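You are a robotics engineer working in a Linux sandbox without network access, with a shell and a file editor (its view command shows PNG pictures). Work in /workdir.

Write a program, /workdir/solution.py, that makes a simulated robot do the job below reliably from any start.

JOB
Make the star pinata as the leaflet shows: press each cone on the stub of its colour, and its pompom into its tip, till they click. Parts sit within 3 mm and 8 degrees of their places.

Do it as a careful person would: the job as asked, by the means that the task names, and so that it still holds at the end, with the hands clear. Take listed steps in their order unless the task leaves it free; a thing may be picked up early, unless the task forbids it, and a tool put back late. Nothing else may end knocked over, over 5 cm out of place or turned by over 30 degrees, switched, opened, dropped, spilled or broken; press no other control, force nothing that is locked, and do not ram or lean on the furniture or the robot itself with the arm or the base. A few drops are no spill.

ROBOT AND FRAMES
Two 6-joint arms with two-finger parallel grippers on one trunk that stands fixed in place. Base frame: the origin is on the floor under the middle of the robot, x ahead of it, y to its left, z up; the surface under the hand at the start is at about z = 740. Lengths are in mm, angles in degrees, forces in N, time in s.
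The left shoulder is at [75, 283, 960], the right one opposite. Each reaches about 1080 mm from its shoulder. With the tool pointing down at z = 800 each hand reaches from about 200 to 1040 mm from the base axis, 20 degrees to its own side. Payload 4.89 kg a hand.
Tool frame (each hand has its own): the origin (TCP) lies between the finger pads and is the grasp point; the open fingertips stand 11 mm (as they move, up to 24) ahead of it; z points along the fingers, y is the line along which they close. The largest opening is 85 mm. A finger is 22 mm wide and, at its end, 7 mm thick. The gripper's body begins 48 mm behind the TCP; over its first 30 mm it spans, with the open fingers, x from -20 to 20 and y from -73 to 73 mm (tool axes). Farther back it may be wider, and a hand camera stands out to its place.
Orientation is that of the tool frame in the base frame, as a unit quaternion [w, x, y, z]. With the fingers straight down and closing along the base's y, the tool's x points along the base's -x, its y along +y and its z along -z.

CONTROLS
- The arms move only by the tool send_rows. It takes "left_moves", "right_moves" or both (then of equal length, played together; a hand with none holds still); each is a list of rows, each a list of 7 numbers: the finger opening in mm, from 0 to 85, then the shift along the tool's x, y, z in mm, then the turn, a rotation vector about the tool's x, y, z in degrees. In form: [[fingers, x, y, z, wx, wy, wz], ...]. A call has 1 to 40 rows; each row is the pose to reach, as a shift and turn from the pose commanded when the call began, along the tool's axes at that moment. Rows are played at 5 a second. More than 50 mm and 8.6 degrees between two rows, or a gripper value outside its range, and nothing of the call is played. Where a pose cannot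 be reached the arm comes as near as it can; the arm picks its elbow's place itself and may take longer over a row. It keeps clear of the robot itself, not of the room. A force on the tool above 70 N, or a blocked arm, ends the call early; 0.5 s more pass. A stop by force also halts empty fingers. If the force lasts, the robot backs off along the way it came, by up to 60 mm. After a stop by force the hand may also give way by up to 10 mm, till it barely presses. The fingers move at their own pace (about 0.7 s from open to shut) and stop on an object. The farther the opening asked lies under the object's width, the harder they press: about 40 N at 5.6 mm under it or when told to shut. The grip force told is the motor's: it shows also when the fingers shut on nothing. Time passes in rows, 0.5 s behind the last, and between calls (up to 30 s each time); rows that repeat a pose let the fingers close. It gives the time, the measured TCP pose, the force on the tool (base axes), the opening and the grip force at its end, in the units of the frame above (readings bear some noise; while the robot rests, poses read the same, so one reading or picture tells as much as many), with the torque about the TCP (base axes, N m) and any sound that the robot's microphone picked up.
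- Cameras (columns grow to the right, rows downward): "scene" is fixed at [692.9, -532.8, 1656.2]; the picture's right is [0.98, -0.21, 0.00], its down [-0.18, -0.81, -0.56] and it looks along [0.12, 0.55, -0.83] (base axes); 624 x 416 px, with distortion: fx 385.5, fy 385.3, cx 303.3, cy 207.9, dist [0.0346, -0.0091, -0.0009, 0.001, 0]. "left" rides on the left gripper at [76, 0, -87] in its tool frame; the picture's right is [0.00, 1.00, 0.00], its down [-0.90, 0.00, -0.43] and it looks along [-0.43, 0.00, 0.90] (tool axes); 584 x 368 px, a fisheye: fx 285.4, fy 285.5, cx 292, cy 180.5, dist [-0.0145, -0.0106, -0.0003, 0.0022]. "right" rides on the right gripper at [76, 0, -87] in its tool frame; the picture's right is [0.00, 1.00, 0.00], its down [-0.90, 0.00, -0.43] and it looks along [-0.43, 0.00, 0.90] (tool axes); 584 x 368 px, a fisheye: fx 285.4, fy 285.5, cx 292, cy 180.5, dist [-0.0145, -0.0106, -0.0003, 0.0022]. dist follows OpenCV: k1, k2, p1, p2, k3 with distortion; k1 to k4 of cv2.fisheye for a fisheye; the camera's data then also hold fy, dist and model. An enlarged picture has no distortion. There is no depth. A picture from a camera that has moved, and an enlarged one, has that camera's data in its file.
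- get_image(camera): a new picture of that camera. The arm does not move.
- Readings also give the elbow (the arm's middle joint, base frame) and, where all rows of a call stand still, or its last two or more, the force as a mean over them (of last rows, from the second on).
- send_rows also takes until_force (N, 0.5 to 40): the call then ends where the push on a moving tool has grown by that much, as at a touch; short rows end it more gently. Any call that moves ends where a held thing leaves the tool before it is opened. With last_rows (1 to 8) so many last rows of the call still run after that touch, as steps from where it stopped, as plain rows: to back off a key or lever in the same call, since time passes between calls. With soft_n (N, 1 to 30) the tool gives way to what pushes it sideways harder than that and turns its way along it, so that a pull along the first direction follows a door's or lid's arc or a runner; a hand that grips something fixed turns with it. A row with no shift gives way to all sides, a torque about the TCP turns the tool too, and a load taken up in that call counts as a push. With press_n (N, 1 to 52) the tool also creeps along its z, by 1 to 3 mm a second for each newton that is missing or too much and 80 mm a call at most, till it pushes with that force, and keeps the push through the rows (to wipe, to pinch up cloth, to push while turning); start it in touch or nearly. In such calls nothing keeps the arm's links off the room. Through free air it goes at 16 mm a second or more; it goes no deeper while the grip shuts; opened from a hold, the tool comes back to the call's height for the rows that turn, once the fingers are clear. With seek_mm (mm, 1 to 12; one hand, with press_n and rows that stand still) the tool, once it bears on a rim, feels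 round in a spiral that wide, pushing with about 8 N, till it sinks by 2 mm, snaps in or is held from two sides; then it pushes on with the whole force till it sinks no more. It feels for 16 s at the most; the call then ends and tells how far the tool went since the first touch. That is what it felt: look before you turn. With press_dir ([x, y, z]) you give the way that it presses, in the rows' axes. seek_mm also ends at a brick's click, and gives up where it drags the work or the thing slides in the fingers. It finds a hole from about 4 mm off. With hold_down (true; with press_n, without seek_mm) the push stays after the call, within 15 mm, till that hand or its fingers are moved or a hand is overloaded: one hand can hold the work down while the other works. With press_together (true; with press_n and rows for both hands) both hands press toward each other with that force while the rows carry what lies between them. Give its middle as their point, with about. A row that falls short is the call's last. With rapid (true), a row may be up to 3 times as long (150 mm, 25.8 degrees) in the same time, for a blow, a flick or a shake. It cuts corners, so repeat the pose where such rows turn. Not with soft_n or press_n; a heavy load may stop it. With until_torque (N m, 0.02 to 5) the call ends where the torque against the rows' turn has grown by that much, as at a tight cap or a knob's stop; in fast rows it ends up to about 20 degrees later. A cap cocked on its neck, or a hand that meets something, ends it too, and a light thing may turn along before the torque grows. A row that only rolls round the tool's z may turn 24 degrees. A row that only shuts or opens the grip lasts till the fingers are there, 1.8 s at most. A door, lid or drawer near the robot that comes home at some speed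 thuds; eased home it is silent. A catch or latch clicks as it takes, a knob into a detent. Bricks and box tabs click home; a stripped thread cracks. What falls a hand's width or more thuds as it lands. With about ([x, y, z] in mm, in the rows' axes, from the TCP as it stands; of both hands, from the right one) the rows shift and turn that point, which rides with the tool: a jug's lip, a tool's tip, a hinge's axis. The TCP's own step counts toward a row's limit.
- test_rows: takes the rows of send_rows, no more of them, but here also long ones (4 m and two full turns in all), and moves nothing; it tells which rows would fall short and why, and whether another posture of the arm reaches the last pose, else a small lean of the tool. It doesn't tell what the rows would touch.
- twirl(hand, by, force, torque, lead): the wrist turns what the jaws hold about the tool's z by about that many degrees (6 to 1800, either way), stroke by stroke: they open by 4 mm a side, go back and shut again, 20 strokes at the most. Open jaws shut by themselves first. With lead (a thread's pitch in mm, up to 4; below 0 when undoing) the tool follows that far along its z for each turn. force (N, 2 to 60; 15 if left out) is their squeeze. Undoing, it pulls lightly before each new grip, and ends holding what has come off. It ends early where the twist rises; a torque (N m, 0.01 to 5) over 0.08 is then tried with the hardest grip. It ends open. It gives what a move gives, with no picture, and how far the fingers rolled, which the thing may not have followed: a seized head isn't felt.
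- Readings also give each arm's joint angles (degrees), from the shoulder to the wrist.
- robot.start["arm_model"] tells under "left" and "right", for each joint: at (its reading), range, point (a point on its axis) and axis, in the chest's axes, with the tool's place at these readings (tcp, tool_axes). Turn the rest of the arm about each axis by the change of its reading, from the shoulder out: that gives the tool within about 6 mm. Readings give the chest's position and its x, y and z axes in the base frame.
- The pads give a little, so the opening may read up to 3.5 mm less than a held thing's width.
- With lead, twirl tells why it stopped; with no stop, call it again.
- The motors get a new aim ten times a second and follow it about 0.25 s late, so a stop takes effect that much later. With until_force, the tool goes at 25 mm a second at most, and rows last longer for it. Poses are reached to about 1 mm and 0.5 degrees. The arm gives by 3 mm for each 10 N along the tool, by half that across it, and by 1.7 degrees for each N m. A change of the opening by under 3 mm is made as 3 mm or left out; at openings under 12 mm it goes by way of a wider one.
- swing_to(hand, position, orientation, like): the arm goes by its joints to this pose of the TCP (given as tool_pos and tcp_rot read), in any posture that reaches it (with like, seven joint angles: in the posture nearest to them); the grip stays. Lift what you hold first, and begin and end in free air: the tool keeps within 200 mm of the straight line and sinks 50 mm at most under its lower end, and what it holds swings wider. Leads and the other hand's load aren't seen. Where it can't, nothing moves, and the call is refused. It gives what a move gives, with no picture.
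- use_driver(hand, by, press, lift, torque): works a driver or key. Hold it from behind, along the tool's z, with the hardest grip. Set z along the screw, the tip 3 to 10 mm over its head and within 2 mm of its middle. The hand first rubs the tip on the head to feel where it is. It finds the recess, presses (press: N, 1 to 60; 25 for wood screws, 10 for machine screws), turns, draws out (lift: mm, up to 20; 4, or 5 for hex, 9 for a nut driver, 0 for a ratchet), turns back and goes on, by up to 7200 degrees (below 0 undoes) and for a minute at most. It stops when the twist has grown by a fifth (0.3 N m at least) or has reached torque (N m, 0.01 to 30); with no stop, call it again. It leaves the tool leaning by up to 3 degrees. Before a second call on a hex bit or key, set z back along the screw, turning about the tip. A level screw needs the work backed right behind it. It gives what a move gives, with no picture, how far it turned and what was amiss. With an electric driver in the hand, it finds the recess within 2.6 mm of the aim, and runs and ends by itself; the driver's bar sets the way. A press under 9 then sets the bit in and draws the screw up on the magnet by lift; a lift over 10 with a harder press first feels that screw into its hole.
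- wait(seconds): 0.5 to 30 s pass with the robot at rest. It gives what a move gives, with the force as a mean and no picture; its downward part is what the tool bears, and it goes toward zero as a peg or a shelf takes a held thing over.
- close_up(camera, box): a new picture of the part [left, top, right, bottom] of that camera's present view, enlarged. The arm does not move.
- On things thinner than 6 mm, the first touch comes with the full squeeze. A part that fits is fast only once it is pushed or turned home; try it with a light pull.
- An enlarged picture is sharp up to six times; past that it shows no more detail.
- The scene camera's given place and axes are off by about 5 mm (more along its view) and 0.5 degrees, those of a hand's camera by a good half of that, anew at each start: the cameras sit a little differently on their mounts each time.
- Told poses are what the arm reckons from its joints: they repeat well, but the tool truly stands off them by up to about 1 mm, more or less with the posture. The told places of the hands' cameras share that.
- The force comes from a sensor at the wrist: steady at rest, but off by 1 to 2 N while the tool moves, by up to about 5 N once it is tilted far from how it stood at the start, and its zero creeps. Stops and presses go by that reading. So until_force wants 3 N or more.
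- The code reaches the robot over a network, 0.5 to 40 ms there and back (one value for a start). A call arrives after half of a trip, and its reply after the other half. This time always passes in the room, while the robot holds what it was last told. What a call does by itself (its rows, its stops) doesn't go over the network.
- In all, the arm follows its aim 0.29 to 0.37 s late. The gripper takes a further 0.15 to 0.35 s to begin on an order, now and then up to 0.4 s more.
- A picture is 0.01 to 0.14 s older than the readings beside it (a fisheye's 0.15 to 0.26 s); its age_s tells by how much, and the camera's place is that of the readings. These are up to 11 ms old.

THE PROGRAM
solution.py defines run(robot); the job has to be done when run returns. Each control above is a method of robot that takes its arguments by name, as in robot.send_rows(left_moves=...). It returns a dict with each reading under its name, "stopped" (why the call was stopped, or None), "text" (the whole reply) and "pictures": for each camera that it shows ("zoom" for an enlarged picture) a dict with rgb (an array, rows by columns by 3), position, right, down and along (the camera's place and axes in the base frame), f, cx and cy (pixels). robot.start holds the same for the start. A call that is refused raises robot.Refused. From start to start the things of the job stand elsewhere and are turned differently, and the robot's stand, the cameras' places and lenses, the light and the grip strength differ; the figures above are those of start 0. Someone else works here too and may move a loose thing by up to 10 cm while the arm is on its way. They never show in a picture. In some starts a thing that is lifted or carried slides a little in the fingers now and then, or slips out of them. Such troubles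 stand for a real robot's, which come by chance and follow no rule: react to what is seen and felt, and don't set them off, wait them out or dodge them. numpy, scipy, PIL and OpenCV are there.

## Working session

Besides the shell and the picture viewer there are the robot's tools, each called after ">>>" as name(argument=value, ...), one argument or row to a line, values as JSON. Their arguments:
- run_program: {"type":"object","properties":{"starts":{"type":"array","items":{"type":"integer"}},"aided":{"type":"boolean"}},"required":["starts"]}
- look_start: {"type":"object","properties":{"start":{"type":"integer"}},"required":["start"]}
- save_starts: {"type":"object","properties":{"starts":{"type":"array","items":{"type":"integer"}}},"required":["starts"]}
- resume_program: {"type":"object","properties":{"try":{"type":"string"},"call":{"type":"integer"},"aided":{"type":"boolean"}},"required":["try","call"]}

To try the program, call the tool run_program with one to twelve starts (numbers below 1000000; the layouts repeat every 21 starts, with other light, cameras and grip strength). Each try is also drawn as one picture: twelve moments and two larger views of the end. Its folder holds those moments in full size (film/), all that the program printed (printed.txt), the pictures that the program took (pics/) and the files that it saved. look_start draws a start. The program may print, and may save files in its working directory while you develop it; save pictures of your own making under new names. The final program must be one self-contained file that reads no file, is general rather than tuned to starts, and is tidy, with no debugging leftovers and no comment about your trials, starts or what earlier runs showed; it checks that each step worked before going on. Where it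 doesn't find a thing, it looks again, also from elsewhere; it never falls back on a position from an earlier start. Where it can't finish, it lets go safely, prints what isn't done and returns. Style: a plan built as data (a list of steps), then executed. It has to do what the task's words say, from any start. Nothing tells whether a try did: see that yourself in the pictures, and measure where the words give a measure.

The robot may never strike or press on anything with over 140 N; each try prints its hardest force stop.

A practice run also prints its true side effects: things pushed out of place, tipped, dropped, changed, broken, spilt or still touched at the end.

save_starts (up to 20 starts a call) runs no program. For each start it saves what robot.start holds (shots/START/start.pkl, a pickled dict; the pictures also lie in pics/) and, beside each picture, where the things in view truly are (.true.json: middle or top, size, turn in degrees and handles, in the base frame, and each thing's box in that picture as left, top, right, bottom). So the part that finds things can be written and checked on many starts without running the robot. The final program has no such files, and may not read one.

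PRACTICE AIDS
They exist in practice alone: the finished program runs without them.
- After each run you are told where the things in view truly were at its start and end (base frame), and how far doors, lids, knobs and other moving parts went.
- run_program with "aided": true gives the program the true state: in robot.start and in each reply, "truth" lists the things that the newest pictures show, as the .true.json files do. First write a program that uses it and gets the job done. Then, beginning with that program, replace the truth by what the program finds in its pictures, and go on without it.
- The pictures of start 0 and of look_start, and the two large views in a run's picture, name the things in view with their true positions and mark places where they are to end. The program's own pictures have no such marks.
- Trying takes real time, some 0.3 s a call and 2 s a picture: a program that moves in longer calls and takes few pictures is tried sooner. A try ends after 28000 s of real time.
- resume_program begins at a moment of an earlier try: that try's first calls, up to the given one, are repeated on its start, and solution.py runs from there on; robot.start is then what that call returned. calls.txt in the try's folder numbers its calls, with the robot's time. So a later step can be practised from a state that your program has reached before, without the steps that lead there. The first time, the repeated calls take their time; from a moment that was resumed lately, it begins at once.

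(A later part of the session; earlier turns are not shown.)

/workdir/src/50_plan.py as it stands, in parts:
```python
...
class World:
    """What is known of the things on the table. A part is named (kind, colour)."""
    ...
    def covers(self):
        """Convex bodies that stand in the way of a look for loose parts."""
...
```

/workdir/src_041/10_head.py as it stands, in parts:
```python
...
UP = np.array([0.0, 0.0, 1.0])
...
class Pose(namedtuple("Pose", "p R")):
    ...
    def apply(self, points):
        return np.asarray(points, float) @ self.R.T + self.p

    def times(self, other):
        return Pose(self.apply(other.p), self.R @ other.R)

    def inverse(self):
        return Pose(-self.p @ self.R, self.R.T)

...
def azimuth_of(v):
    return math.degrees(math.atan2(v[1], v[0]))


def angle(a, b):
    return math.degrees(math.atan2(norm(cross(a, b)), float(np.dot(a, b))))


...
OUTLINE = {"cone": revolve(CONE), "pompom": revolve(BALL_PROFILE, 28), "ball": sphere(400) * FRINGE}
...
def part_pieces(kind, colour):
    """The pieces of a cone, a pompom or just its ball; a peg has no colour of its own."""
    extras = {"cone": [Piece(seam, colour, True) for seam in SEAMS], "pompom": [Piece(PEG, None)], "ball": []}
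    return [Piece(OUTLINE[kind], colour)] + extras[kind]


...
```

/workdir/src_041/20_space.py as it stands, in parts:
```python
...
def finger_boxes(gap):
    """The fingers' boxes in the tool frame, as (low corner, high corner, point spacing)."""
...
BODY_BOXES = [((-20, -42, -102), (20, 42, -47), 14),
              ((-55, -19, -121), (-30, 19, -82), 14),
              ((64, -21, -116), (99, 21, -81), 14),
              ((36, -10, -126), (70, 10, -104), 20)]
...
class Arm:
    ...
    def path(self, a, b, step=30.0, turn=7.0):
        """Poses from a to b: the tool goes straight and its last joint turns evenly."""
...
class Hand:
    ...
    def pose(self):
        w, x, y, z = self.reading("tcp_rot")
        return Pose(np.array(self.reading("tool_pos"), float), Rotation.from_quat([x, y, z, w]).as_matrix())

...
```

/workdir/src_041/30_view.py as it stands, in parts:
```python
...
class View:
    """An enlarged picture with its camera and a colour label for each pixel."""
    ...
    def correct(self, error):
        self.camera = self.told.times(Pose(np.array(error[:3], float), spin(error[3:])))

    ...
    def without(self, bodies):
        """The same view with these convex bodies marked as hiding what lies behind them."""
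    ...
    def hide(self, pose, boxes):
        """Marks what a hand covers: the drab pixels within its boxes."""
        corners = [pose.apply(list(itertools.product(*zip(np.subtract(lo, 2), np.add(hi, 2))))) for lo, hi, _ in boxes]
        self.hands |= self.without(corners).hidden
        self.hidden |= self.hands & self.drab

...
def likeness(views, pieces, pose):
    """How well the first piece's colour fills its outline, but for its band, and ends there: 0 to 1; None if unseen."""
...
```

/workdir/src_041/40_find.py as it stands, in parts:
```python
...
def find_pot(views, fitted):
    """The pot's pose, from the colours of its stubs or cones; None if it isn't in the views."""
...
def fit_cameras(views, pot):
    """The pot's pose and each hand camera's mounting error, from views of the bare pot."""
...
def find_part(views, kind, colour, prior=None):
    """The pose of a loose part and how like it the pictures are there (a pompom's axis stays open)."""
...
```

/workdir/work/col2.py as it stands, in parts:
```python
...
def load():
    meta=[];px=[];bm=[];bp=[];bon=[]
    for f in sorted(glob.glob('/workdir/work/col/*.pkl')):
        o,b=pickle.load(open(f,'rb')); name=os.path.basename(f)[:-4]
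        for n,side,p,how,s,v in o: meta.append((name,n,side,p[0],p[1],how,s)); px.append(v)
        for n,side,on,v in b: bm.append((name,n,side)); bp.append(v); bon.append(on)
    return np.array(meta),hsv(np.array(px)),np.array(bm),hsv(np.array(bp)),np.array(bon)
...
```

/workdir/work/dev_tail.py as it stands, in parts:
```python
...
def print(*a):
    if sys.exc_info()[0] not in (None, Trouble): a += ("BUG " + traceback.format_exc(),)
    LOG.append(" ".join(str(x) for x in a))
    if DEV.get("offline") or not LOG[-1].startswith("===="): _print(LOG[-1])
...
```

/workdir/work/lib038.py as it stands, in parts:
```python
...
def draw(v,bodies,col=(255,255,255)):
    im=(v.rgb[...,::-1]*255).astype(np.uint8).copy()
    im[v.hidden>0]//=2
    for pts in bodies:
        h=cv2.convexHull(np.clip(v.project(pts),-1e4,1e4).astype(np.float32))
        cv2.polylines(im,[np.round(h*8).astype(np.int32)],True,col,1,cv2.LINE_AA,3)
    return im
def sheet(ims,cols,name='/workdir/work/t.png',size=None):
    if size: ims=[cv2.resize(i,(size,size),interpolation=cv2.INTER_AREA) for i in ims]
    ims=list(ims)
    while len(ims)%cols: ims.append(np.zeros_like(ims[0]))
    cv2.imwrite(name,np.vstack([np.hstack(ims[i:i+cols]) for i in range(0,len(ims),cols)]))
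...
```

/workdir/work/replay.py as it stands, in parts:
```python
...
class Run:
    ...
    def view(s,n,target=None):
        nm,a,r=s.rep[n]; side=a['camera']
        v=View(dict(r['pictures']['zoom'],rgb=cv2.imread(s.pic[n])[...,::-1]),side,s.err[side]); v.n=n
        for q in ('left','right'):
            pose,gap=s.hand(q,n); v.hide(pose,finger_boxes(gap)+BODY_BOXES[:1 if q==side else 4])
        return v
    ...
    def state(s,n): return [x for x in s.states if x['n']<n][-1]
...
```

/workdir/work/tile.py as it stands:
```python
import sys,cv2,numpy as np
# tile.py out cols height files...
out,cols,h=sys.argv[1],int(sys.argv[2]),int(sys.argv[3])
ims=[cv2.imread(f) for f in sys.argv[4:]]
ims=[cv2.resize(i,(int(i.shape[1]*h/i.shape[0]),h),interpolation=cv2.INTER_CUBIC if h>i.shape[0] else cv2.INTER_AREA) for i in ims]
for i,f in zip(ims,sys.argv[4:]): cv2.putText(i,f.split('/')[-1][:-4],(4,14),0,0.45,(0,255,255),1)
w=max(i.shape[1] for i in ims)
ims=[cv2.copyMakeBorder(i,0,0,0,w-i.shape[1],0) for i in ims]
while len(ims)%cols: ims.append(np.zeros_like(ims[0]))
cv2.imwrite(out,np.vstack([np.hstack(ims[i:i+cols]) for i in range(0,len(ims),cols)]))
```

View /workdir/runs/041_start101/film.png

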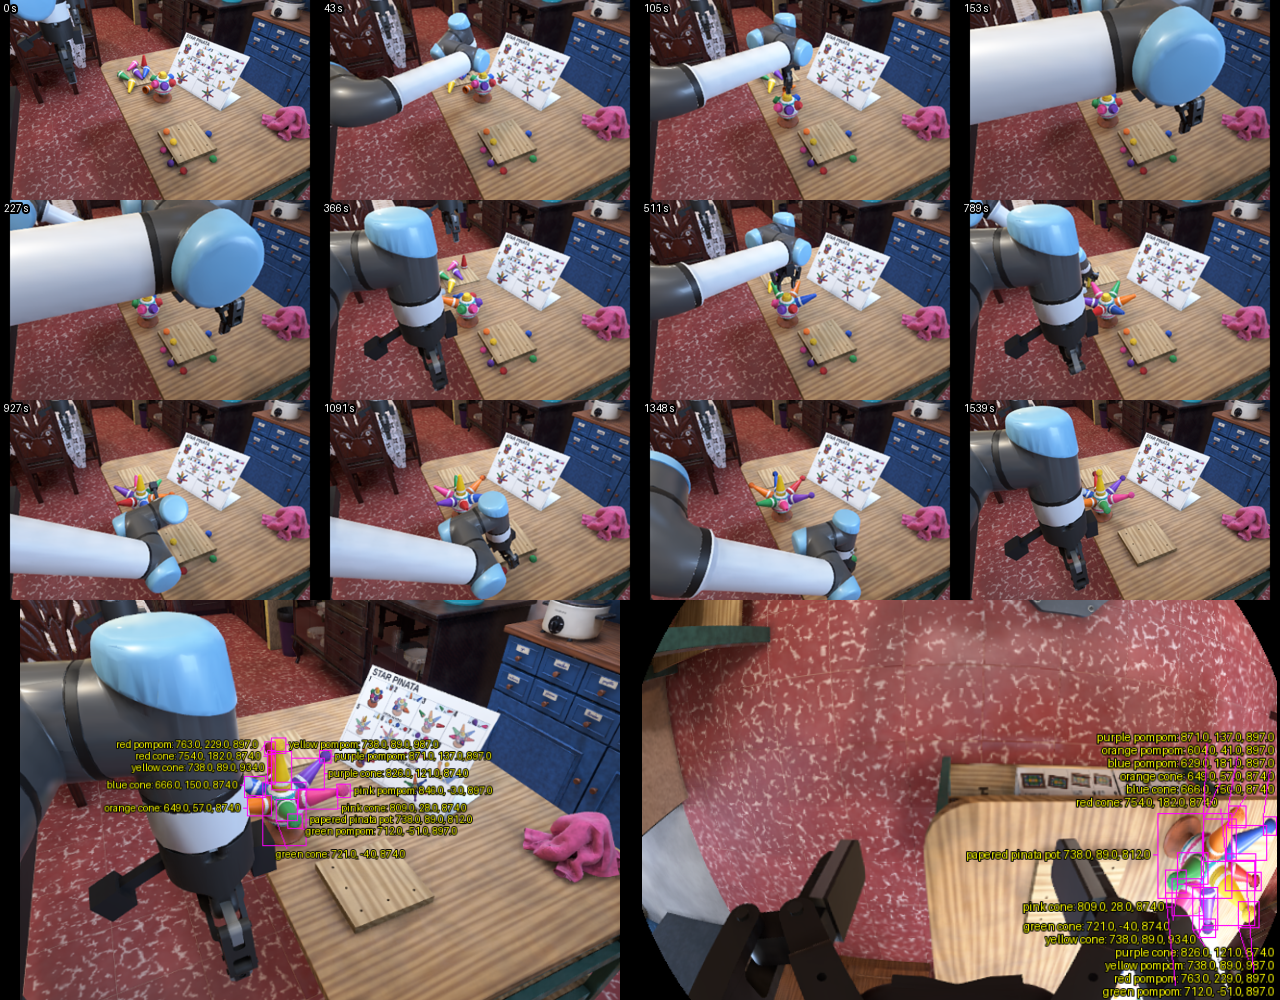

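```bash
cd /workdir && sed -n 28,112p runs/041_start101/calls.txt | awk '{printf "%s:%s:%s ", $1,$2,substr($4,1,5)}'; echo; ls runs/041_start101/pics | grep png | sort -n | head -60 | tr '\n' ' '
```

```text
28:64.3:send_ 29:64.3:close 30:67.1:send_ 31:68.8:send_ 32:73.0:send_ 33:73.0:close 34:77.4:send_ 35:77.5:close 36:81.8:send_ 37:81.9:close 38:86.3:send_ 39:86.3:close 40:90.7:send_ 41:90.7:close 42:95.1:send_ 43:95.1:close 44:96.7:send_ 45:97.7:send_ 46:101.2:send_ 47:105.3:send_ 48:105.3:close 49:108.1:send_ 50:109.8:send_ 51:112.0:send_ 52:112.0:close 53:113.6:send_ 54:114.6:send_ 55:118.3:send_ 56:121.6:send_ 57:121.7:close 58:126.0:send_ 59:126.1:close 60:128.1:send_ 61:130.8:send_ 62:132.2:send_ 63:133.8:send_ 64:135.3:send_ 65:137.1:send_ 66:140.2:send_ 67:143.5:send_ 68:143.5:close 69:146.4:send_ 70:146.4:close 71:149.7:send_ 72:149.7:close 73:152.6:send_ 74:152.7:close 75:160.4:send_ 76:160.4:close 77:165.3:send_ 78:165.3:close 79:167.6:send_ 80:170.4:send_ 81:172.1:send_ 82:173.1:send_ 83:174.5:send_ 84:176.6:send_ 85:179.9:send_ 86:183.1:send_ 87:183.2:close 88:186.1:send_ 89:186.1:close 90:189.0:send_ 91:189.1:close 92:192.0:send_ 93:192.0:close 94:199.4:send_ 95:199.5:close 96:206.4:send_ 97:206.4:close 98:212.5:send_ 99:212.5:close 100:215.3:send_ 101:218.2:send_ 102:219.6:send_ 103:221.5:send_ 104:226.5:send_ 105:229.5:send_ 106:230.9:send_ 107:232.8:send_ 108:235.7:send_ 109:235.7:close 110:241.5:send_ 111:243.9:send_ 112:244.0:close 
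000_left.png 000_right.png 000_scene.png 004_zoom.png 006_zoom.png 009_zoom.png 011_zoom.png 014_zoom.png 016_zoom.png 019_zoom.png 021_zoom.png 025_zoom.png 028_zoom.png 030_zoom.png 033_zoom.png 037_zoom.png 043_zoom.png 045_zoom.png 048_zoom.png 050_zoom.png 053_zoom.png 055_zoom.png 062_zoom.png 067_zoom.png 073_zoom.png 076_zoom.png 087_zoom.png 089_zoom.png 091_zoom.png 094_zoom.png 096_zoom.png 099_zoom.png 109_zoom.png 112_zoom.png 114_zoom.png 116_zoom.png 119_zoom.png 121_zoom.png 124_zoom.png 135_zoom.png 139_zoom.png 147_zoom.png 148_zoom.png 150_zoom.png 151_zoom.png 154_zoom.png 155_zoom.png 165_zoom.png 169_zoom.png 173_zoom.png 179_zoom.png 181_zoom.png 190_zoom.png 191_zoom.png 192_zoom.png 194_zoom.png 195_zoom.png 206_zoom.png 208_zoom.png 210_zoom.png 
```

```bash
cd /workdir && P=runs/041_start101/pics; python work/tile.py work/t.png 4 380 $P/073_zoom.png $P/076_zoom.png $P/087_zoom.png $P/096_zoom.png $P/099_zoom.png $P/109_zoom.png $P/112_zoom.png $P/121_zoom.png $P/124_zoom.png $P/135_zoom.png $P/139_zoom.png $P/147_zoom.png; grep -c close_up runs/041_start101/calls.txt; ls $P/*_zoom.png | wc -l; grep close_up runs/041_start101/calls.txt | head -40 | awk '{printf "%s ",$1}'
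```

```text
215
215
3 5 7 9 11 13 15 17 20 22 24 26 29 33 35 37 39 41 43 48 52 57 59 68 70 72 74 76 78 87 89 91 93 95 97 99 109 112 119 120 
```

View /workdir/work/t.png

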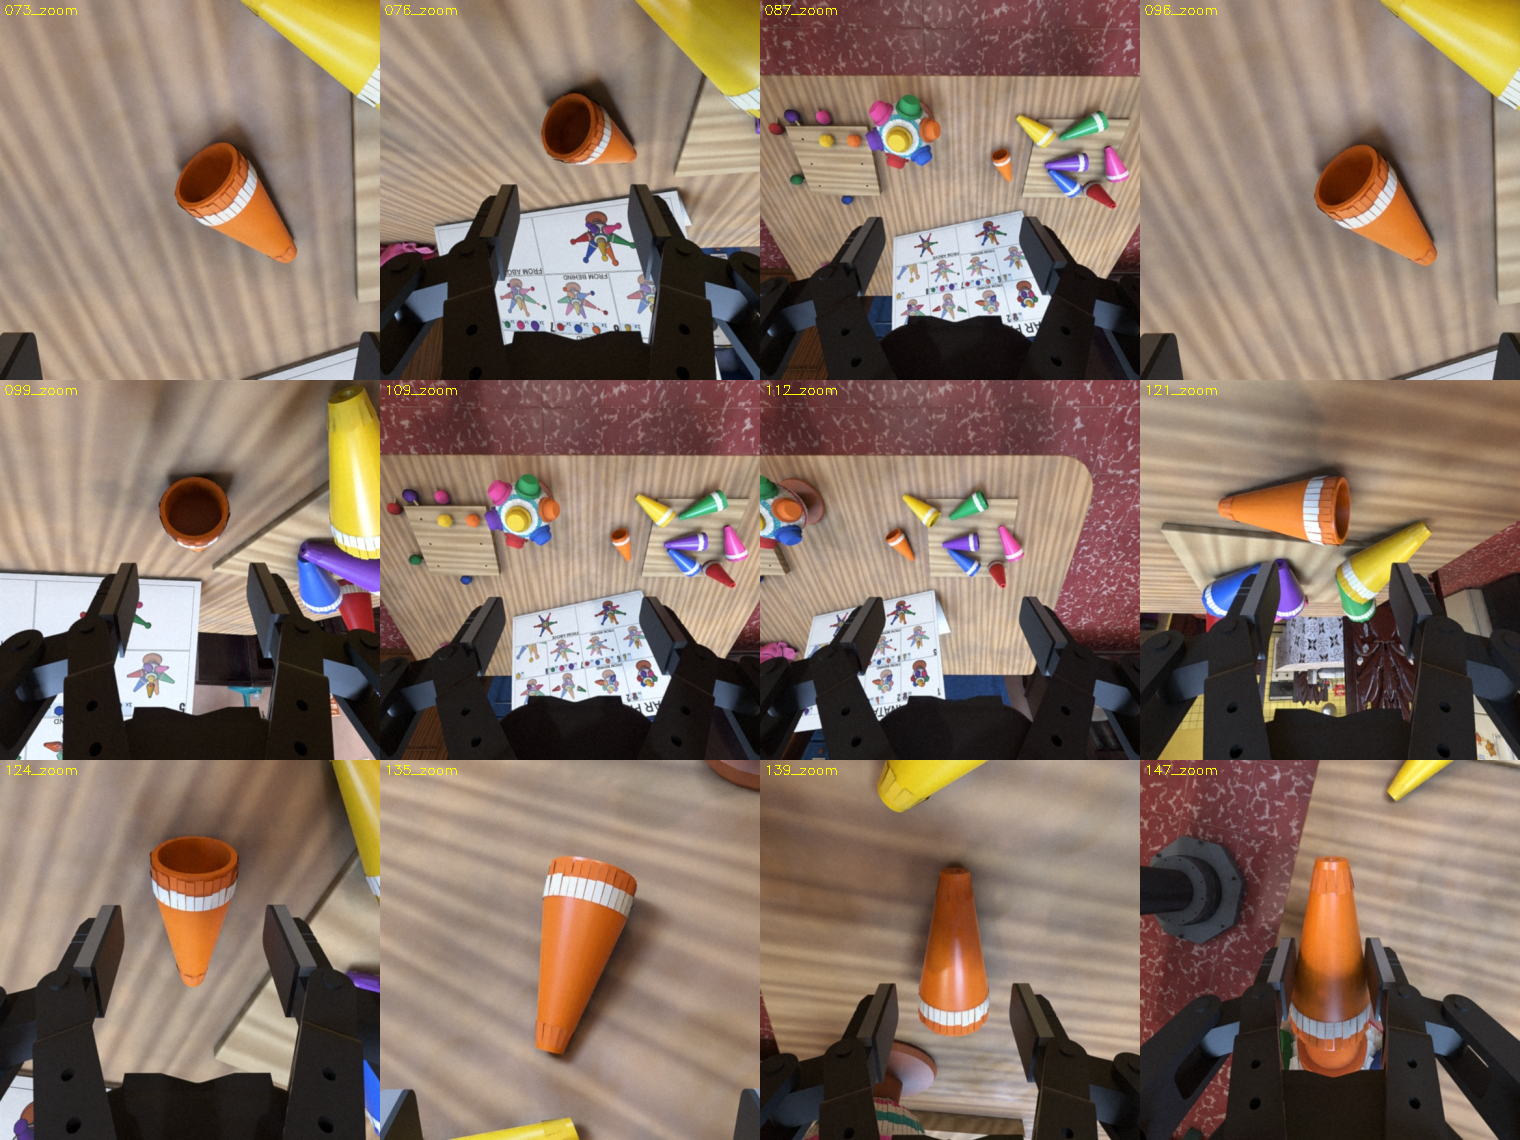

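```bash
cd /workdir && cat > work/t76.py <<'EOF'
import sys; A=sys.argv[1:]; sys.argv=sys.argv[:1]
exec(open('/workdir/work/replay%s.py'%A[0].strip('-')).read())
MOUNT=Run('040_start630014').states[0]['hands']['left']['mount']
d='/workdir/runs/041_start101'
F=sorted(glob.glob(d+'/pics/*_zoom.png'),key=lambda f:int(os.path.basename(f).split('_')[0]))
def V(f,side='left',err=np.zeros(6),gap=80):
    if isinstance(f,int): f=d+'/pics/%03d_zoom.png'%f
    j=json.load(open(f[:-3]+'json')); v=View(dict(j,rgb=cv2.imread(f)[...,::-1]),side,err)
    v.hide(v.told.times(MOUNT.inverse()),finger_boxes(gap)+BODY_BOXES[:1]); return v
sv=[V(f,s) for f,s in zip(F[:4],('left','left','right','right'))]; W=World(); W.pot=find_pot(sv,[])
cv=[V(f,s) for f,s in zip(F[4:12],['left']*4+['right']*4)]; pot,err=fit_cameras(cv,W.pot); print(err)
for v in sv: v.correct(err[v.side])
def show(t,s,p): print(t,'%.2f'%s,p and ((p.p+46*p.z).round(),'az %.0f tilt %.0f'%(azimuth_of(p.z),angle(p.z,UP))))
s,p=find_part([v.without(W.covers()) for v in sv],'cone','orange'); show('survey',s,p); P0=p
ims=[]
for ns in ([73],[73,76],[96],[96,99],[121],[121,124]):
    vs=[V(n,err=err['left'],gap=80 if n in(73,96,121) else 54) for n in ns]; s,p=find_part(vs,'cone','orange',prior=p if len(ns)>1 else P0); show(ns,s,p)
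    print('   prior likeness',likeness(vs,part_pieces('cone','orange'),P0))
    for v in vs[-1:]:
        im=draw(v,[p.apply(OUTLINE['cone'])]); ims.append(im); im=im.copy(); im[v.mask['orange']>0]=(0,255,0); ims.append(im)
sheet(ims,4,size=380)
EOF
python work/t76.py 038; python work/t76.py -
```

```text
{'left': array([-1.72, -0.64, -3.46, -0.03,  0.04,  0.21]), 'right': array([ 0.84,  0.69, -1.26,  0.2 ,  0.01,  0.17])}
survey 0.82 (array([863., 274., 756.]), 'az 26 tilt 101')
[73] 0.92 (array([862., 274., 757.]), 'az 26 tilt 102')
   prior likeness 0.8982988554027093
[73, 76] 0.90 (array([863., 274., 755.]), 'az 26 tilt 102')
   prior likeness 0.8910326829207837
[96] 0.92 (array([862., 274., 757.]), 'az 26 tilt 102')
   prior likeness 0.9120141526614288
[96, 99] 0.92 (array([863., 274., 756.]), 'az 26 tilt 102')
   prior likeness 0.9187361373101119
[121] 0.88 (array([863., 274., 756.]), 'az 27 tilt 101')
   prior likeness 0.8784287165594311
[121, 124] 0.91 (array([863., 274., 755.]), 'az 27 tilt 101')
   prior likeness 0.9015027112812548
{'left': array([-1.72, -0.65, -3.45, -0.03,  0.04,  0.21]), 'right': array([ 0.84,  0.67, -1.28,  0.19,  0.01,  0.18])}
survey 0.84 (array([863., 274., 756.]), 'az 26 tilt 101')
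[73] 0.94 (array([862., 274., 757.]), 'az 26 tilt 102')
   prior likeness 0.9233233548658158
[73, 76] 0.92 (array([863., 274., 756.]), 'az 26 tilt 102')
   prior likeness 0.9129838439153499
[96] 0.94 (array([862., 274., 757.]), 'az 26 tilt 102')
   prior likeness 0.9336979166666667
[96, 99] 0.93 (array([863., 274., 756.]), 'az 26 tilt 102')
   prior likeness 0.9289043760339124
[121] 0.92 (array([863., 274., 756.]), 'az 27 tilt 101')
   prior likeness 0.919157010232432
[121, 124] 0.93 (array([863., 274., 755.]), 'az 27 tilt 101')
   prior likeness 0.9249308149622263
```

View /workdir/work/t.png

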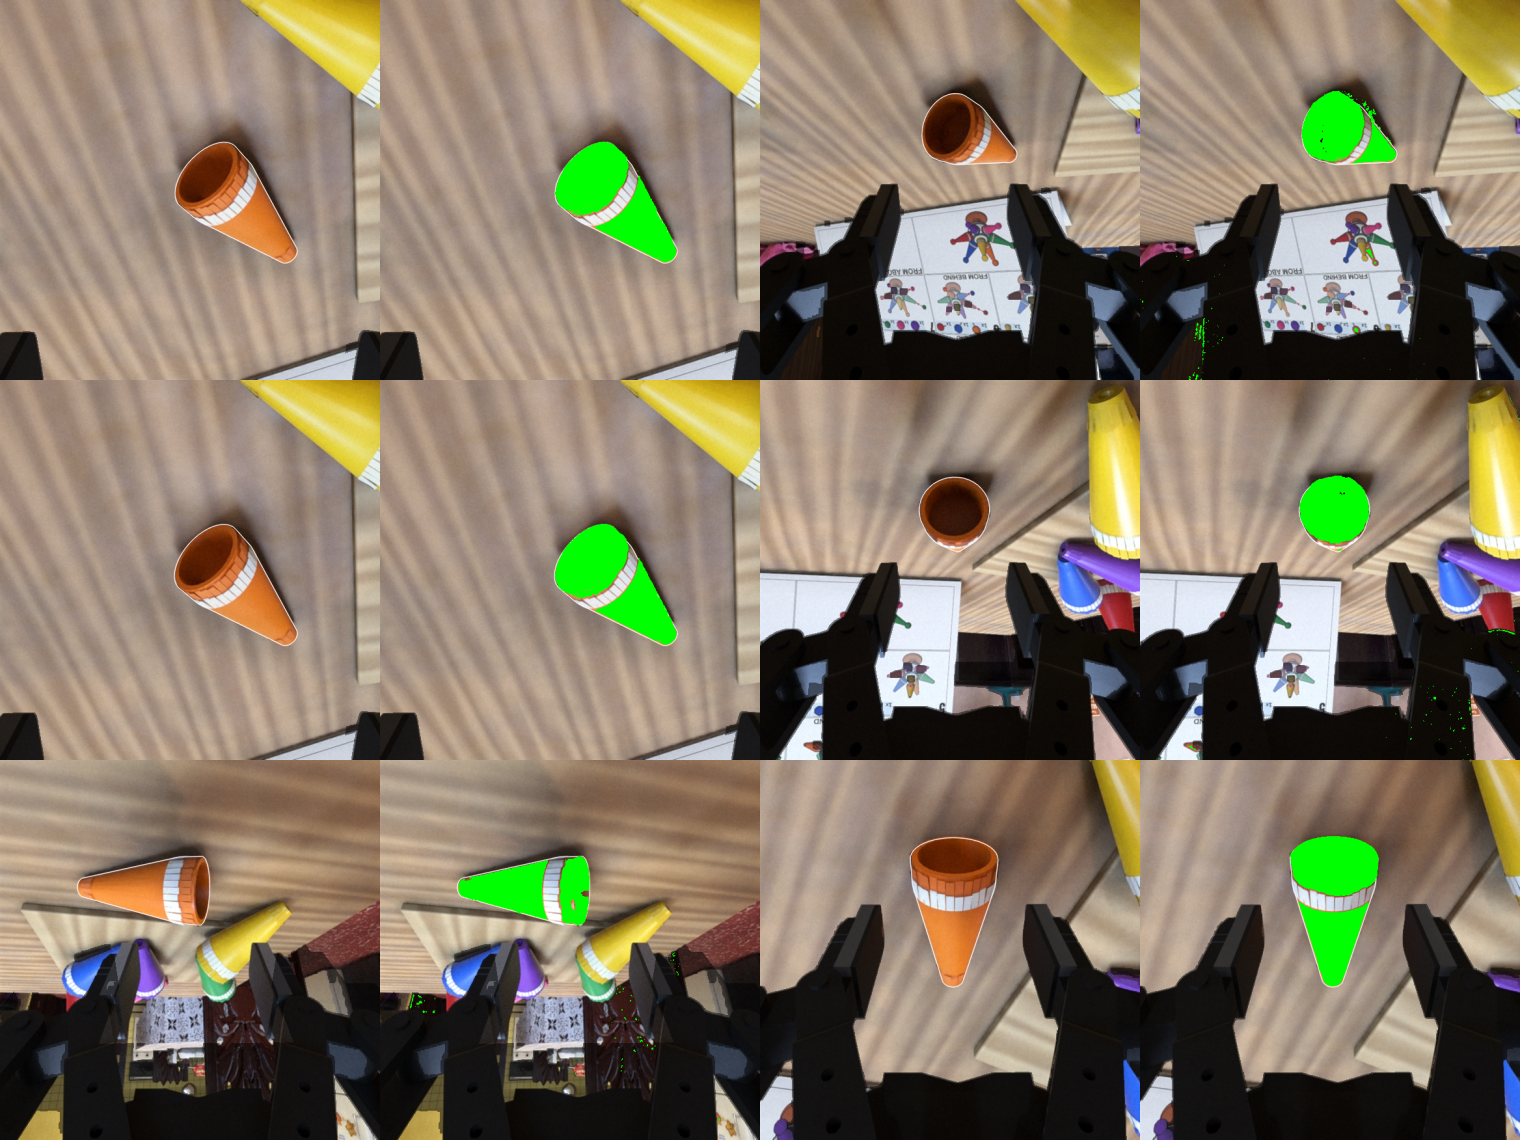

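```bash
cd /workdir && cat build.sh && grep -n "STEPS\|ATTEMPTS\|STATE" work/dev_tail.py | head -20
```

```text
#!/bin/bash
# build.sh            -> final solution.py
# build.sh dev [state.pkl|-] [steps python list] [attempts] -> with logging / resume
cd /workdir; cat src/*.py > solution.py
if [ "$1" = dev ]; then
  cat work/dev_tail.py >> solution.py
  if [ -n "$2" ] && [ "$2" != - ]; then python -c "
import sys,base64,zlib,pickle
b=open('$2','rb').read(); print('RESUME = %r'%base64.b64encode(zlib.compress(b))); print('resume at call',pickle.loads(b)['n'],file=sys.stderr)" >> solution.py; fi
  [ -n "$3" ] && [ "$3" != - ] && echo "STEPS = $3" >> solution.py
  [ -n "$4" ] && echo "ATTEMPTS = $4" >> solution.py
fi
python -m pyflakes solution.py 2>/dev/null; python -c "compile(open('/workdir/solution.py').read(),'s','exec')"; wc -l solution.py
8:STEPS = None
176:        steps = PLAN[first:] if STEPS is None else [PLAN[i] for i in STEPS]
181:        if STEPS is None: maker.clear_hands()
```

```bash
cd /workdir && ./build.sh dev - "[0,1,2,3,4]"
```

```text
2381 solution.py
```

>>> run_program(
  starts=[101],
  aided=true,
)

```text
start 101: the program ran to its end; ended at 529 s after 257 calls; force stops 0; side effects: none; picture: runs/042_start101/film.png
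truly, at the start (base frame, mm): papered pinata pot middle [898.0, 178.0, 812.0], turned -47.0 degrees; yellow cone middle [760.0, 327.0, 763.0], turned -34.0 degrees; red cone middle [926.0, 526.0, 795.0], turned -90.0 degrees; blue cone middle [896.0, 431.0, 765.0], turned -36.0 degrees; orange cone middle [863.0, 274.0, 756.0], turned -63.0 degrees; green cone middle [760.0, 437.0, 765.0], turned 32.0 degrees; pink cone middle [844.0, 546.0, 765.0], turned -59.0 degrees; purple cone middle [847.0, 424.0, 765.0], turned 11.0 degrees; yellow pompom middle [785.0, -160.0, 768.0], turned -90.0 degrees; red pompom middle [758.0, -285.0, 750.0], turned 171.0 degrees; blue pompom middle [961.0, -162.0, 749.0], turned 58.0 degrees; orange pompom middle [785.0, -95.0, 768.0], turned -90.0 degrees; green pompom middle [902.0, -282.0, 750.0], turned 75.0 degrees; pink pompom middle [732.0, -169.0, 749.0], turned -158.0 degrees; purple pompom middle [738.0, -232.0, 755.0], turned -150.0 degrees
truly, at the end (base frame, mm): papered pinata pot middle [750.0, 38.0, 812.0], turned 39.0 degrees; yellow cone middle [760.0, 327.0, 763.0], turned -34.0 degrees; red cone middle [926.0, 526.0, 795.0], turned -90.0 degrees; blue cone middle [736.0, 132.0, 874.0], turned -166.0 degrees; orange cone middle [662.0, 72.0, 874.0], turned 69.0 degrees; green cone middle [760.0, 437.0, 765.0], turned 32.0 degrees; pink cone middle [844.0, 546.0, 765.0], turned -59.0 degrees; purple cone middle [847.0, 424.0, 765.0], turned 11.0 degrees; yellow pompom middle [785.0, -160.0, 768.0], turned -90.0 degrees; red pompom middle [758.0, -285.0, 750.0], turned 171.0 degrees; blue pompom middle [961.0, -162.0, 749.0], turned 58.0 degrees; orange pompom middle [785.0, -95.0, 768.0], turned -90.0 degrees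; green pompom middle [902.0, -282.0, 750.0], turned 75.0 degrees; pink pompom middle [732.0, -169.0, 749.0], turned -158.0 degrees; purple pompom middle [738.0, -232.0, 755.0], turned -150.0 degrees; pompom board middle [850.0, -160.0, 751.0], turned -90.0 degrees
fit cone orange: the fingers did not get round the orange cone
fit cone orange: the fingers did not get round the orange cone
fit cone orange: the fingers did not get round the orange cone
fit cone orange: the fingers did not get round the orange cone
fit cone orange: the orange cone is not seen before its joint
fit cone blue: the blue cone is not seen before its joint
LEFT []
```

```bash
cd /workdir && ./build.sh && md5sum solution.py work/final_041.py && grep -n "take (cone, orange)" -B3 -A8 runs/042_start101/log.txt | cut -c1-210 | head -80; grep -n "not seen before" -B22 runs/042_start101/log.txt | cut -c1-230
```

```text
2185 solution.py
0e369e5a38c029559ce8620a1b7af228  solution.py
0e369e5a38c029559ce8620a1b7af228  work/final_041.py
141-  = locate 2/2 views orange cone mid [825.8 257.  782.6] az 59 tilt 1 [truth #59 [863. 274. 756.] tilt 101 yaw -63.0] like (0.73, 0.70) (0.5s)
142-  = choose_grasp Grasp(cost 1.4 <[819.1 259.1 784.4] z az -17.5 tilt 144.2 x az 164.1> open 54 direct True) load <[22.3  0.  42.7] z az -180.0 tilt 144.0 x az 0.0> (0.4s)
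143-  #60 t126 L 1 rows  -> [793.8 266.7 821.7] F[ 0.7 -0.1 -1.2] gap 54.3/0 of 53.7
144:  take (cone, orange) left Grasp(cost 1.4 <[819.1 259.1 784.4] z az -17.5 tilt 144.2 x az 164.1> open 54 direct True)
145-    #61 t129 L 11 rows {'until_force': 5} -> [819.  258.9 784.6] F[ 0.4  0.2 -1.1] gap 54.3/0 of 53.7
146-    #62 t131 L 2 rows  -> [818.7 259.8 786.1] F[0.4 1.  0.1] gap 36.3/0 of 36.8 stopped in row 2 (left hand): the held thing left the tool; the commanded pose is now the measured one
147-    #63 t132 L 2 rows  -> [818.7 259.9 786.5] F[ 0.2  0.2 -0.2] gap 33.7/0 of 33.8
148-    #64 t134 L 2 rows  -> [818.7 260.  785.6] F[ 0.2  0.1 -1.7] gap 53.7/0 of 53.7
149-    #65 t136 L 6 rows  -> [794.2 266.5 821.9] F[ 0.8 -0.7 -1.6] gap 53.7/0 of 53.7
150-fit cone orange: the fingers did not get round the orange cone
151-recover
152-  #66 t139 L 13 rows  -> [ 498.9  400.5 1099.5] F[-0.1  0.4  0. ] gap 53.7/0 of 53.7
--
188-  = locate 2/2 views orange cone mid [836.4 246.4 793.9] az 78 tilt 1 [truth #78 [863. 267. 756.] tilt 101 yaw -57.0] like (0.71, None) (0.4s)
189-  = choose_grasp Grasp(cost 1.5 <[829.5 247.8 795.7] z az -13.8 tilt 144.0 x az 169.3> open 54 direct True) load <[22.3  0.  42.7] z az -180.0 tilt 144.0 x az 0.0> (0.5s)
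190-  #79 t166 L 1 rows  -> [803.6 254.5 831.6] F[ 0.2 -0.4 -1.2] gap 54.3/0 of 53.7
191:  take (cone, orange) left Grasp(cost 1.5 <[829.5 247.8 795.7] z az -13.8 tilt 144.0 x az 169.3> open 54 direct True)
192-    #80 t168 L 10 rows {'until_force': 5} -> [829.6 247.2 796.1] F[ 0.7 -0.1 -0.8] gap 54.3/0 of 53.7
193-    #81 t170 L 2 rows  -> [829.8 248.1 797.7] F[0.2 1.5 1.5] gap 37.6/1 of 36.8
194-    #82 t171 L 2 rows  -> [830.2 248.3 798.2] F[0.  2.  2.6] gap 36.1/5 of 33.8
195-    #83 t173 L 2 rows  -> [830.1 248.4 797.7] F[ 0.4 -0.7 -1.5] gap 53.7/0 of 53.7
196-    #84 t175 L 6 rows  -> [803.4 253.9 830.3] F[ 0.8 -0.3 -2.2] gap 53.7/0 of 53.7
197-fit cone orange: the fingers did not get round the orange cone
198-recover
199-  #85 t178 L 13 rows  -> [ 501.1  399.2 1101.1] F[ 0.2 -0.5 -0.2] gap 53.7/0 of 53.7
--
235-  = locate 2/2 views orange cone mid [819.2 241.9 787.4] az -139 tilt 0 [truth #97 [862. 267. 756.] tilt 101 yaw -54.0] like (0.61, 0.64) (0.4s)
236-  = choose_grasp Grasp(cost 1.6 <[812.2 242.4 789.2] z az -3.4 tilt 143.7 x az 176.0> open 54 direct True) load <[22.3  0.  42.7] z az -180.0 tilt 144.0 x az 0.0> (0.6s)
237-  #98 t204 L 1 rows  -> [786.1 244.9 825.5] F[ 0.6 -0.8 -1.1] gap 54.3/0 of 53.7
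238:  take (cone, orange) left Grasp(cost 1.6 <[812.2 242.4 789.2] z az -3.4 tilt 143.7 x az 176.0> open 54 direct True)
239-    #99 t207 L 10 rows {'until_force': 5} -> [812.2 241.9 789.4] F[ 0.5 -1.1 -1.1] gap 54.3/0 of 53.7
240-    #100 t208 L 2 rows  -> [811.9 242.6 791.1] F[-0.7  1.2  2.5] gap 37.6/2 of 36.8
241-    #101 t210 L 2 rows  -> [811.3 242.5 791.5] F[-1.8  1.5  3.8] gap 34.3/2 of 33.8
242-    #102 t212 L 2 rows  -> [811.1 242.6 791.7] F[ 0.5 -0.5 -1. ] gap 53.9/0 of 53.7
243-    #103 t214 L 6 rows  -> [787.  244.  822.6] F[ 0.6 -0.2 -1.4] gap 53.9/0 of 53.7
244-fit cone orange: the fingers did not get round the orange cone
245-recover
246-  #104 t217 L 13 rows  -> [ 499.9  400.6 1100.2] F[ 0.3 -0.4 -0.4] gap 53.9/0 of 53.7
--
286-  = locate 3/3 views orange cone mid [846.8 235.5 767.5] az 150 tilt 93 [truth #118 [862. 266. 756.] tilt 101 yaw -52.0] like (0.56, 0.72, 0.59) (0.4s)
287-  = choose_grasp Grasp(cost 1.4 <[846.6 229.2 783.1] z az 19.1 tilt 154.0 x az 145.1> open 54 direct True) load <[-36.9  -0.   26.2] z az -0.0 tilt 104.0 x az 180.0> (0.1s)
288-  #119 t246 L 1 rows  -> [827.4 224.1 823.3] F[ 0.2 -0.9 -0.7] gap 53.9/0 of 53.7
289:  take (cone, orange) left Grasp(cost 1.4 <[846.6 229.2 783.1] z az 19.1 tilt 154.0 x az 145.1> open 54 direct True)
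290-    #120 t249 L 10 rows {'until_force': 5} -> [846.6 227.7 785.6] F[ 0.4 -1.  -0.5] gap 53.9/0 of 53.7 stopped in row 10 (left hand): the force on the tool changed by as much as was asked; the commanded pos
291-    #121 t250 L 6 rows  -> [827.4 224.4 823.5] F[ 0.4 -0.9 -0.8] gap 53.9/0 of 53.7
292-fit cone orange: the fingers did not get round the orange cone
293-recover
294-  #122 t254 L 14 rows  -> [ 499.   399.6 1099.6] F[ 0.3 -0.2 -0.6] gap 53.9/0 of 53.7
295-  survey
296-    #123 t257 L 13 rows  -> [ 730.1  129.5 1150. ] F[-0.1 -0.1 -0.2] gap 84.7/0 of 85.0
297-    #124 close_up left
--
334-  = locate 3/3 views orange cone mid [836.2 243.4 796. ] az -110 tilt 1 [truth #136 [862. 266. 756.] tilt 101 yaw -52.0] like (0.65, None, None) (1.3s)
335-  = choose_grasp Grasp(cost 1.4 <[829.9 240.3 797.7] z az 26.3 tilt 143.4 x az -155.0> open 54 direct True) load <[22.3 -0.  42.7] z az -180.0 tilt 144.0 x az 0.0> (0.5s)
336-  #137 t284 L 1 rows  -> [805.3 228.8 834.4] F[ 0.2 -0.9 -0.7] gap 53.9/0 of 53.7
337:  take (cone, orange) left Grasp(cost 1.4 <[829.9 240.3 797.7] z az 26.3 tilt 143.4 x az -155.0> open 54 direct True)
338-    #138 t287 L 11 rows {'until_force': 5} -> [829.7 241.  797.2] F[-0.7 -1.3 -0.4] gap 53.9/0 of 53.7
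339-    #139 t288 L 2 rows  -> [829.7 240.9 797.3] F[-0.5 -1.1 -0.5] gap 38.7/4 of 37.2
340-    #140 t290 L 2 rows  -> [829.7 240.9 797.3] F[-0.6 -0.8 -0.3] gap 38.5/10 of 34.2
341-    #141 t292 L 6 rows  -> [829.9 240.6 837.4] F[-0.2 -1.4 -1.3] gap 38.5/10 of 34.2
342-set_on (cone, orange) left
343-  #142 t297 L 23 rows  -> [731.3 155.8 892.8] F[ 1.7  2.  -0.7] gap 38.7/11 of 34.2
344-  watch left <[735.8 128.9 879.8] z az -109.7 tilt 143.7 x az -54.0>
345-    #143 t301 R 17 rows  -> [640.3 106.7 984.9] F[ 0.8  0.2 -0.3] gap 80.3/0 of 80.0
--
405-  = locate 2/2 views orange cone mid [810.  236.9 756.1] az 27 tilt 101 [truth #167 [810. 237. 756.] tilt 101 yaw -63.0] like (0.89, 0.77) (0.5s)
406-  = choose_grasp Grasp(cost 1.5 <[806.  231.5 774.2] z az 147.9 tilt 168.4 x az 26.3> open 54 direct True) load <[-37.9  -0.   13.7] z az -0.0 tilt 85.0 x az -0.0> (0.4s)
407-  #168 t353 L 1 rows  -> [813.6 226.6 818.3] F[-0.1 -0.1  0.9] gap 53.9/0 of 53.7
408:  take (cone, orange) left Grasp(cost 1.5 <[806.  231.5 774.2] z az 147.9 tilt 168.4 x az 26.3> open 54 direct True)
409-    #169 t356 L 10 rows {'until_force': 5} -> [805.7 232.  774.4] F[-0.1 -0.3  0.6] gap 53.9/0 of 53.7
410-    #170 t357 L 2 rows  -> [805.7 231.9 774.4] F[ 0.1 -0.2  0.8] gap 39.2/9 of 35.4
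411-    #171 t359 L 6 rows  -> [805.8 231.7 814.1] F[0.3 0.2 0.1] gap 39.2/9 of 35.4
412-set_on (cone, orange) left
413-  #172 t363 L 15 rows  -> [732.7 143.3 897.8] F[-0.4 -0.9  1.3] gap 39.6/10 of 35.4
414-  watch left <[737.7 115.  884.8] z az 119.2 tilt 148.1 x az 98.8>
415-    #173 t367 R 17 rows  -> [626.1  64.  965.5] F[-1.2 -1.3  0.2] gap 80.3/0 of 80.0
416-  #174 close_up left
339-    #139 t288 L 2 rows  -> [829.7 240.9 797.3] F[-0.5 -1.1 -0.5] gap 38.7/4 of 37.2
340-    #140 t290 L 2 rows  -> [829.7 240.9 797.3] F[-0.6 -0.8 -0.3] gap 38.5/10 of 34.2
341-    #141 t292 L 6 rows  -> [829.9 240.6 837.4] F[-0.2 -1.4 -1.3] gap 38.5/10 of 34.2
342-set_on (cone, orange) left
343-  #142 t297 L 23 rows  -> [731.3 155.8 892.8] F[ 1.7  2.  -0.7] gap 38.7/11 of 34.2
344-  watch left <[735.8 128.9 879.8] z az -109.7 tilt 143.7 x az -54.0>
345-    #143 t301 R 17 rows  -> [640.3 106.7 984.9] F[ 0.8  0.2 -0.3] gap 80.3/0 of 80.0
346-  #144 close_up left
347-  #145 close_up right
348-    like (0.35, 0.29) taker (0.78, 0.80)
349-    like (0.47, 0.44) taker (0.78, 0.80)
350-  = measure unseen (1.0s)
351-  #146 close_up right
352-  = pot_likeness 0.97 (0.0s)
353-  = locate_pot [750.4  37.5 829.3] yaw -19.8 [truth #146 [750.  38. 812.] tilt 0 yaw -20.0] (0.1s)
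354-  watch left <[735.8 128.9 879.8] z az -109.7 tilt 143.7 x az -54.0>
355-    #147 t305 R 8 rows  -> [597.5 102.8 933.5] F[ 0.4 -0.4 -0.2] gap 80.3/0 of 80.0
356-  #148 close_up left
357-  #149 close_up right
358-    like (0.34, 0.38) taker (0.79, 0.81)
359-    like (0.46, 0.44) taker (0.79, 0.81)
360-  = measure unseen (1.1s)
361:fit cone orange: the orange cone is not seen before its joint
--
474-    #206 t428 L 2 rows  -> [901.4 438.2 782.8] F[0.9 0.6 0.7] gap 40.0/9 of 35.7
475-    #207 t430 L 6 rows  -> [901.2 438.  823. ] F[0.1 0.1 0.1] gap 40.0/9 of 35.7
476-set_on (cone, blue) left
477-  #208 t436 L 28 rows  -> [731.5 140.3 894.9] F[-0.9 -2.   1.3] gap 40.5/10 of 35.7
478-  watch left <[737.2 112.3 883. ] z az 99.3 tilt 139.7 x az 99.5>
479-    #209 t442 R 25 rows  -> [597.2 -60.7 985.8] F[-2.3 -1.2  0.8] gap 80.3/0 of 80.0
480-    #210 t444 R 6 rows  -> [609.1 -14.4 969.6] F[-2.8 -1.2  0.9] gap 80.3/0 of 80.0
481-  #211 close_up left
482-  #212 close_up right
483-    like (0.88, 0.82) taker (0.83, 0.61)
484-    like (0.88, 0.82) taker (0.83, 0.61)
485-  = measure unseen (1.0s)
486-  #213 close_up right
487-  = pot_likeness 0.95 (0.0s)
488-  = locate_pot [750.1  38.2 829.3] yaw 39.2 [truth #213 [750.  38. 812.] tilt 0 yaw 39.0] (0.1s)
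489-  watch left <[737.2 112.3 883. ] z az 99.3 tilt 139.7 x az 99.5>
490-    #214 t447 R 9 rows  -> [591.8  59.7 894.7] F[-2.4 -1.5  0.4] gap 80.3/0 of 80.0
491-  #215 close_up left
492-  #216 close_up right
493-    like (0.89, 0.88) taker (0.83, 0.56)
494-    like (0.89, 0.88) taker (0.83, 0.56)
495-  = measure unseen (1.0s)
496:fit cone blue: the blue cone is not seen before its joint
```

```bash
cd /workdir && sed -n 1,24p runs/042_start101/log.txt | cut -c1-200; grep -n "leaflet" runs/042_start101/log.txt | head -5 | cut -c1-200; sed -n 132,141p runs/042_start101/log.txt | cut -c1-200; cat > work/t77.py <<'EOF'
exec(open('/workdir/work/replay.py').read())
R=Run('042_start101'); W=World(); vars(W).update(R.state(57)['world']); print(W.leaflet[0].p,W.leaflet[0].R,W.boards)
ims=[]
for n in (3,5,57,59):
    v=R.view(n).without(W.covers()); pose,half=W.leaflet
    ims.append(draw(v,[pose.apply(list(itertools.product(*zip(-half,half))))],(0,255,255)))
sheet(ims,4,size=400)
EOF
python work/t77.py
```

```text
==== step 0 ('survey',) after call 0 wall 00:10:41
survey
  #1 t3 R 10 rows  -> [ 499.5 -400.  1099.9] F[ 0.1  0.1 -0.2] gap 85.1/0 of 85.0
  #2 t6 L 12 rows  -> [ 729.3  129.7 1149.7] F[-0.1  0.3 -0.1] gap 85.1/0 of 85.0
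  #3 close_up left
  #4 t9 L 11 rows  -> [ 729.7  400.7 1150.3] F[ 0.2 -0.3 -0.8] gap 85.1/0 of 85.0
  #5 close_up left
  #6 t12 R 13 rows  -> [ 730.6 -130.7 1150.9] F[ 0.6 -0.8 -1.2] gap 85.1/0 of 85.0
  #7 close_up right
  #8 t15 R 11 rows  -> [ 730.  -400.2 1150.1] F[ 0.4 -0.2 -0.4] gap 85.1/0 of 85.0
  #9 close_up right
  = notice [898.6 178.6 829.3] yaw -46.3 [truth #9 [898. 178. 812.] tilt 0 yaw -47.0]
        orange cone mid [822.9 249.8 790.6] az -81 tilt 0 [truth #9 [863. 274. 756.] tilt 101 yaw -63.0]
        orange pompom mid [786.5 -96.8 764.8] az 19 tilt 0 [truth #9 [785. -95. 768.] tilt 0 yaw -90.0]
        blue cone mid [896.5 430.6 761.9] az -126 tilt 99 [truth #9 [896. 431. 765.] tilt 101 yaw -36.0]
        blue pompom mid [ 968.  -168.   740.8] az -20 tilt 0 [truth #9 [ 961. -162.  749.] tilt 66 yaw 58.0]
        red cone mid [927.8 526.7 789.5] az -160 tilt 1 [truth #9 [926. 526. 795.] tilt 0 yaw -90.0]
        red pompom mid [ 765.  -288.2  739.7] az -67 tilt 0 [truth #9 [ 758. -285.  750.] tilt 66 yaw 171.0]
        purple cone mid [849.1 423.4 761.9] az -79 tilt 101 [truth #9 [847. 424. 765.] tilt 101 yaw 11.0]
        purple pompom mid [ 734.2 -238.4  741.9] az 31 tilt 0 [truth #9 [ 738. -232.  755.] tilt 111 yaw -150.0]
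        pink cone mid [846.1 546.8 760.4] az -149 tilt 98 [truth #9 [844. 546. 765.] tilt 101 yaw -59.0]
        pink pompom mid [ 738.9 -166.4  740.6] az -84 tilt 0 [truth #9 [ 732. -169.  749.] tilt 66 yaw -158.0]
        green cone mid [761.2 436.2 761.6] az -57 tilt 101 [truth #9 [760. 437. 765.] tilt 101 yaw 32.0]
        green pompom mid [ 901.5 -290.2  741.1] az 14 tilt 0 [truth #9 [ 902. -282.  750.] tilt 66 yaw 75.0]
29:        leaflet <[1037.   170.9  868.6] z az 37.6 tilt 30.0 x az -52.4> (4.7s)
74:        leaflet <[1037.   170.9  868.6] z az 37.6 tilt 30.0 x az -52.4> (4.7s)
179:        leaflet <[1037.   170.9  868.6] z az 37.6 tilt 30.0 x az -52.4> (4.7s)
226:        leaflet <[1037.   170.9  868.6] z az 37.6 tilt 30.0 x az -52.4> (4.7s)
273:        leaflet <[1037.   170.9  868.6] z az 37.6 tilt 30.0 x az -52.4> (4.7s)
  #54 t113 R 2 rows  -> [749.3  37.9 952.4] F[ 0.7 -0.6 -0.6] gap 54.8/0 of 54.0
  #55 t117 R 15 rows  -> [ 498.3 -400.1 1097.9] F[0.7 0.1 0.1] gap 54.8/0 of 54.0
fetch (cone, orange) left
  #56 t120 L 13 rows  -> [783.1 257.1 936.9] F[ 0.1 -0.2 -0.4] gap 80.3/0 of 80.0
  #57 close_up left
  = locate 1/1 views orange cone mid [829.4 255.8 794.5] az 26 tilt 0 [truth #57 [863. 274. 756.] tilt 101 yaw -63.0] like (0.72) (0.2s)
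  = choose_grasp Grasp(cost 1.4 <[822.7 258.1 796.3] z az -19.4 tilt 144.2 x az 161.0> open 54 direct True) load <[22.3 -0.  42.7] z az -180.0 tilt 144.0 x az 0.0> (1.8s)
  #58 t124 L 8 rows  -> [798.  266.4 832.7] F[ 0.5 -0.2 -1. ] gap 54.3/0 of 53.7
  #59 close_up left
  = locate 2/2 views orange cone mid [825.8 257.  782.6] az 59 tilt 1 [truth #59 [863. 274. 756.] tilt 101 yaw -63.0] like (0.73, 0.70) (0.5s)
[1036.96  170.92  868.6 ] [[ 0.61  0.69  0.4 ]
 [-0.79  0.53  0.31]
 [-0.   -0.5   0.87]] {'cone': Pose(p=array([846.38, 447.6 , 749.  ]), R=array([[1., 0., 0.],
       [0., 1., 0.],
       [0., 0., 1.]])), 'pompom': Pose(p=array([ 848.53, -161.98,  762.  ]), R=array([[1., 0., 0.],
       [0., 1., 0.],
       [0., 0., 1.]]))}
```

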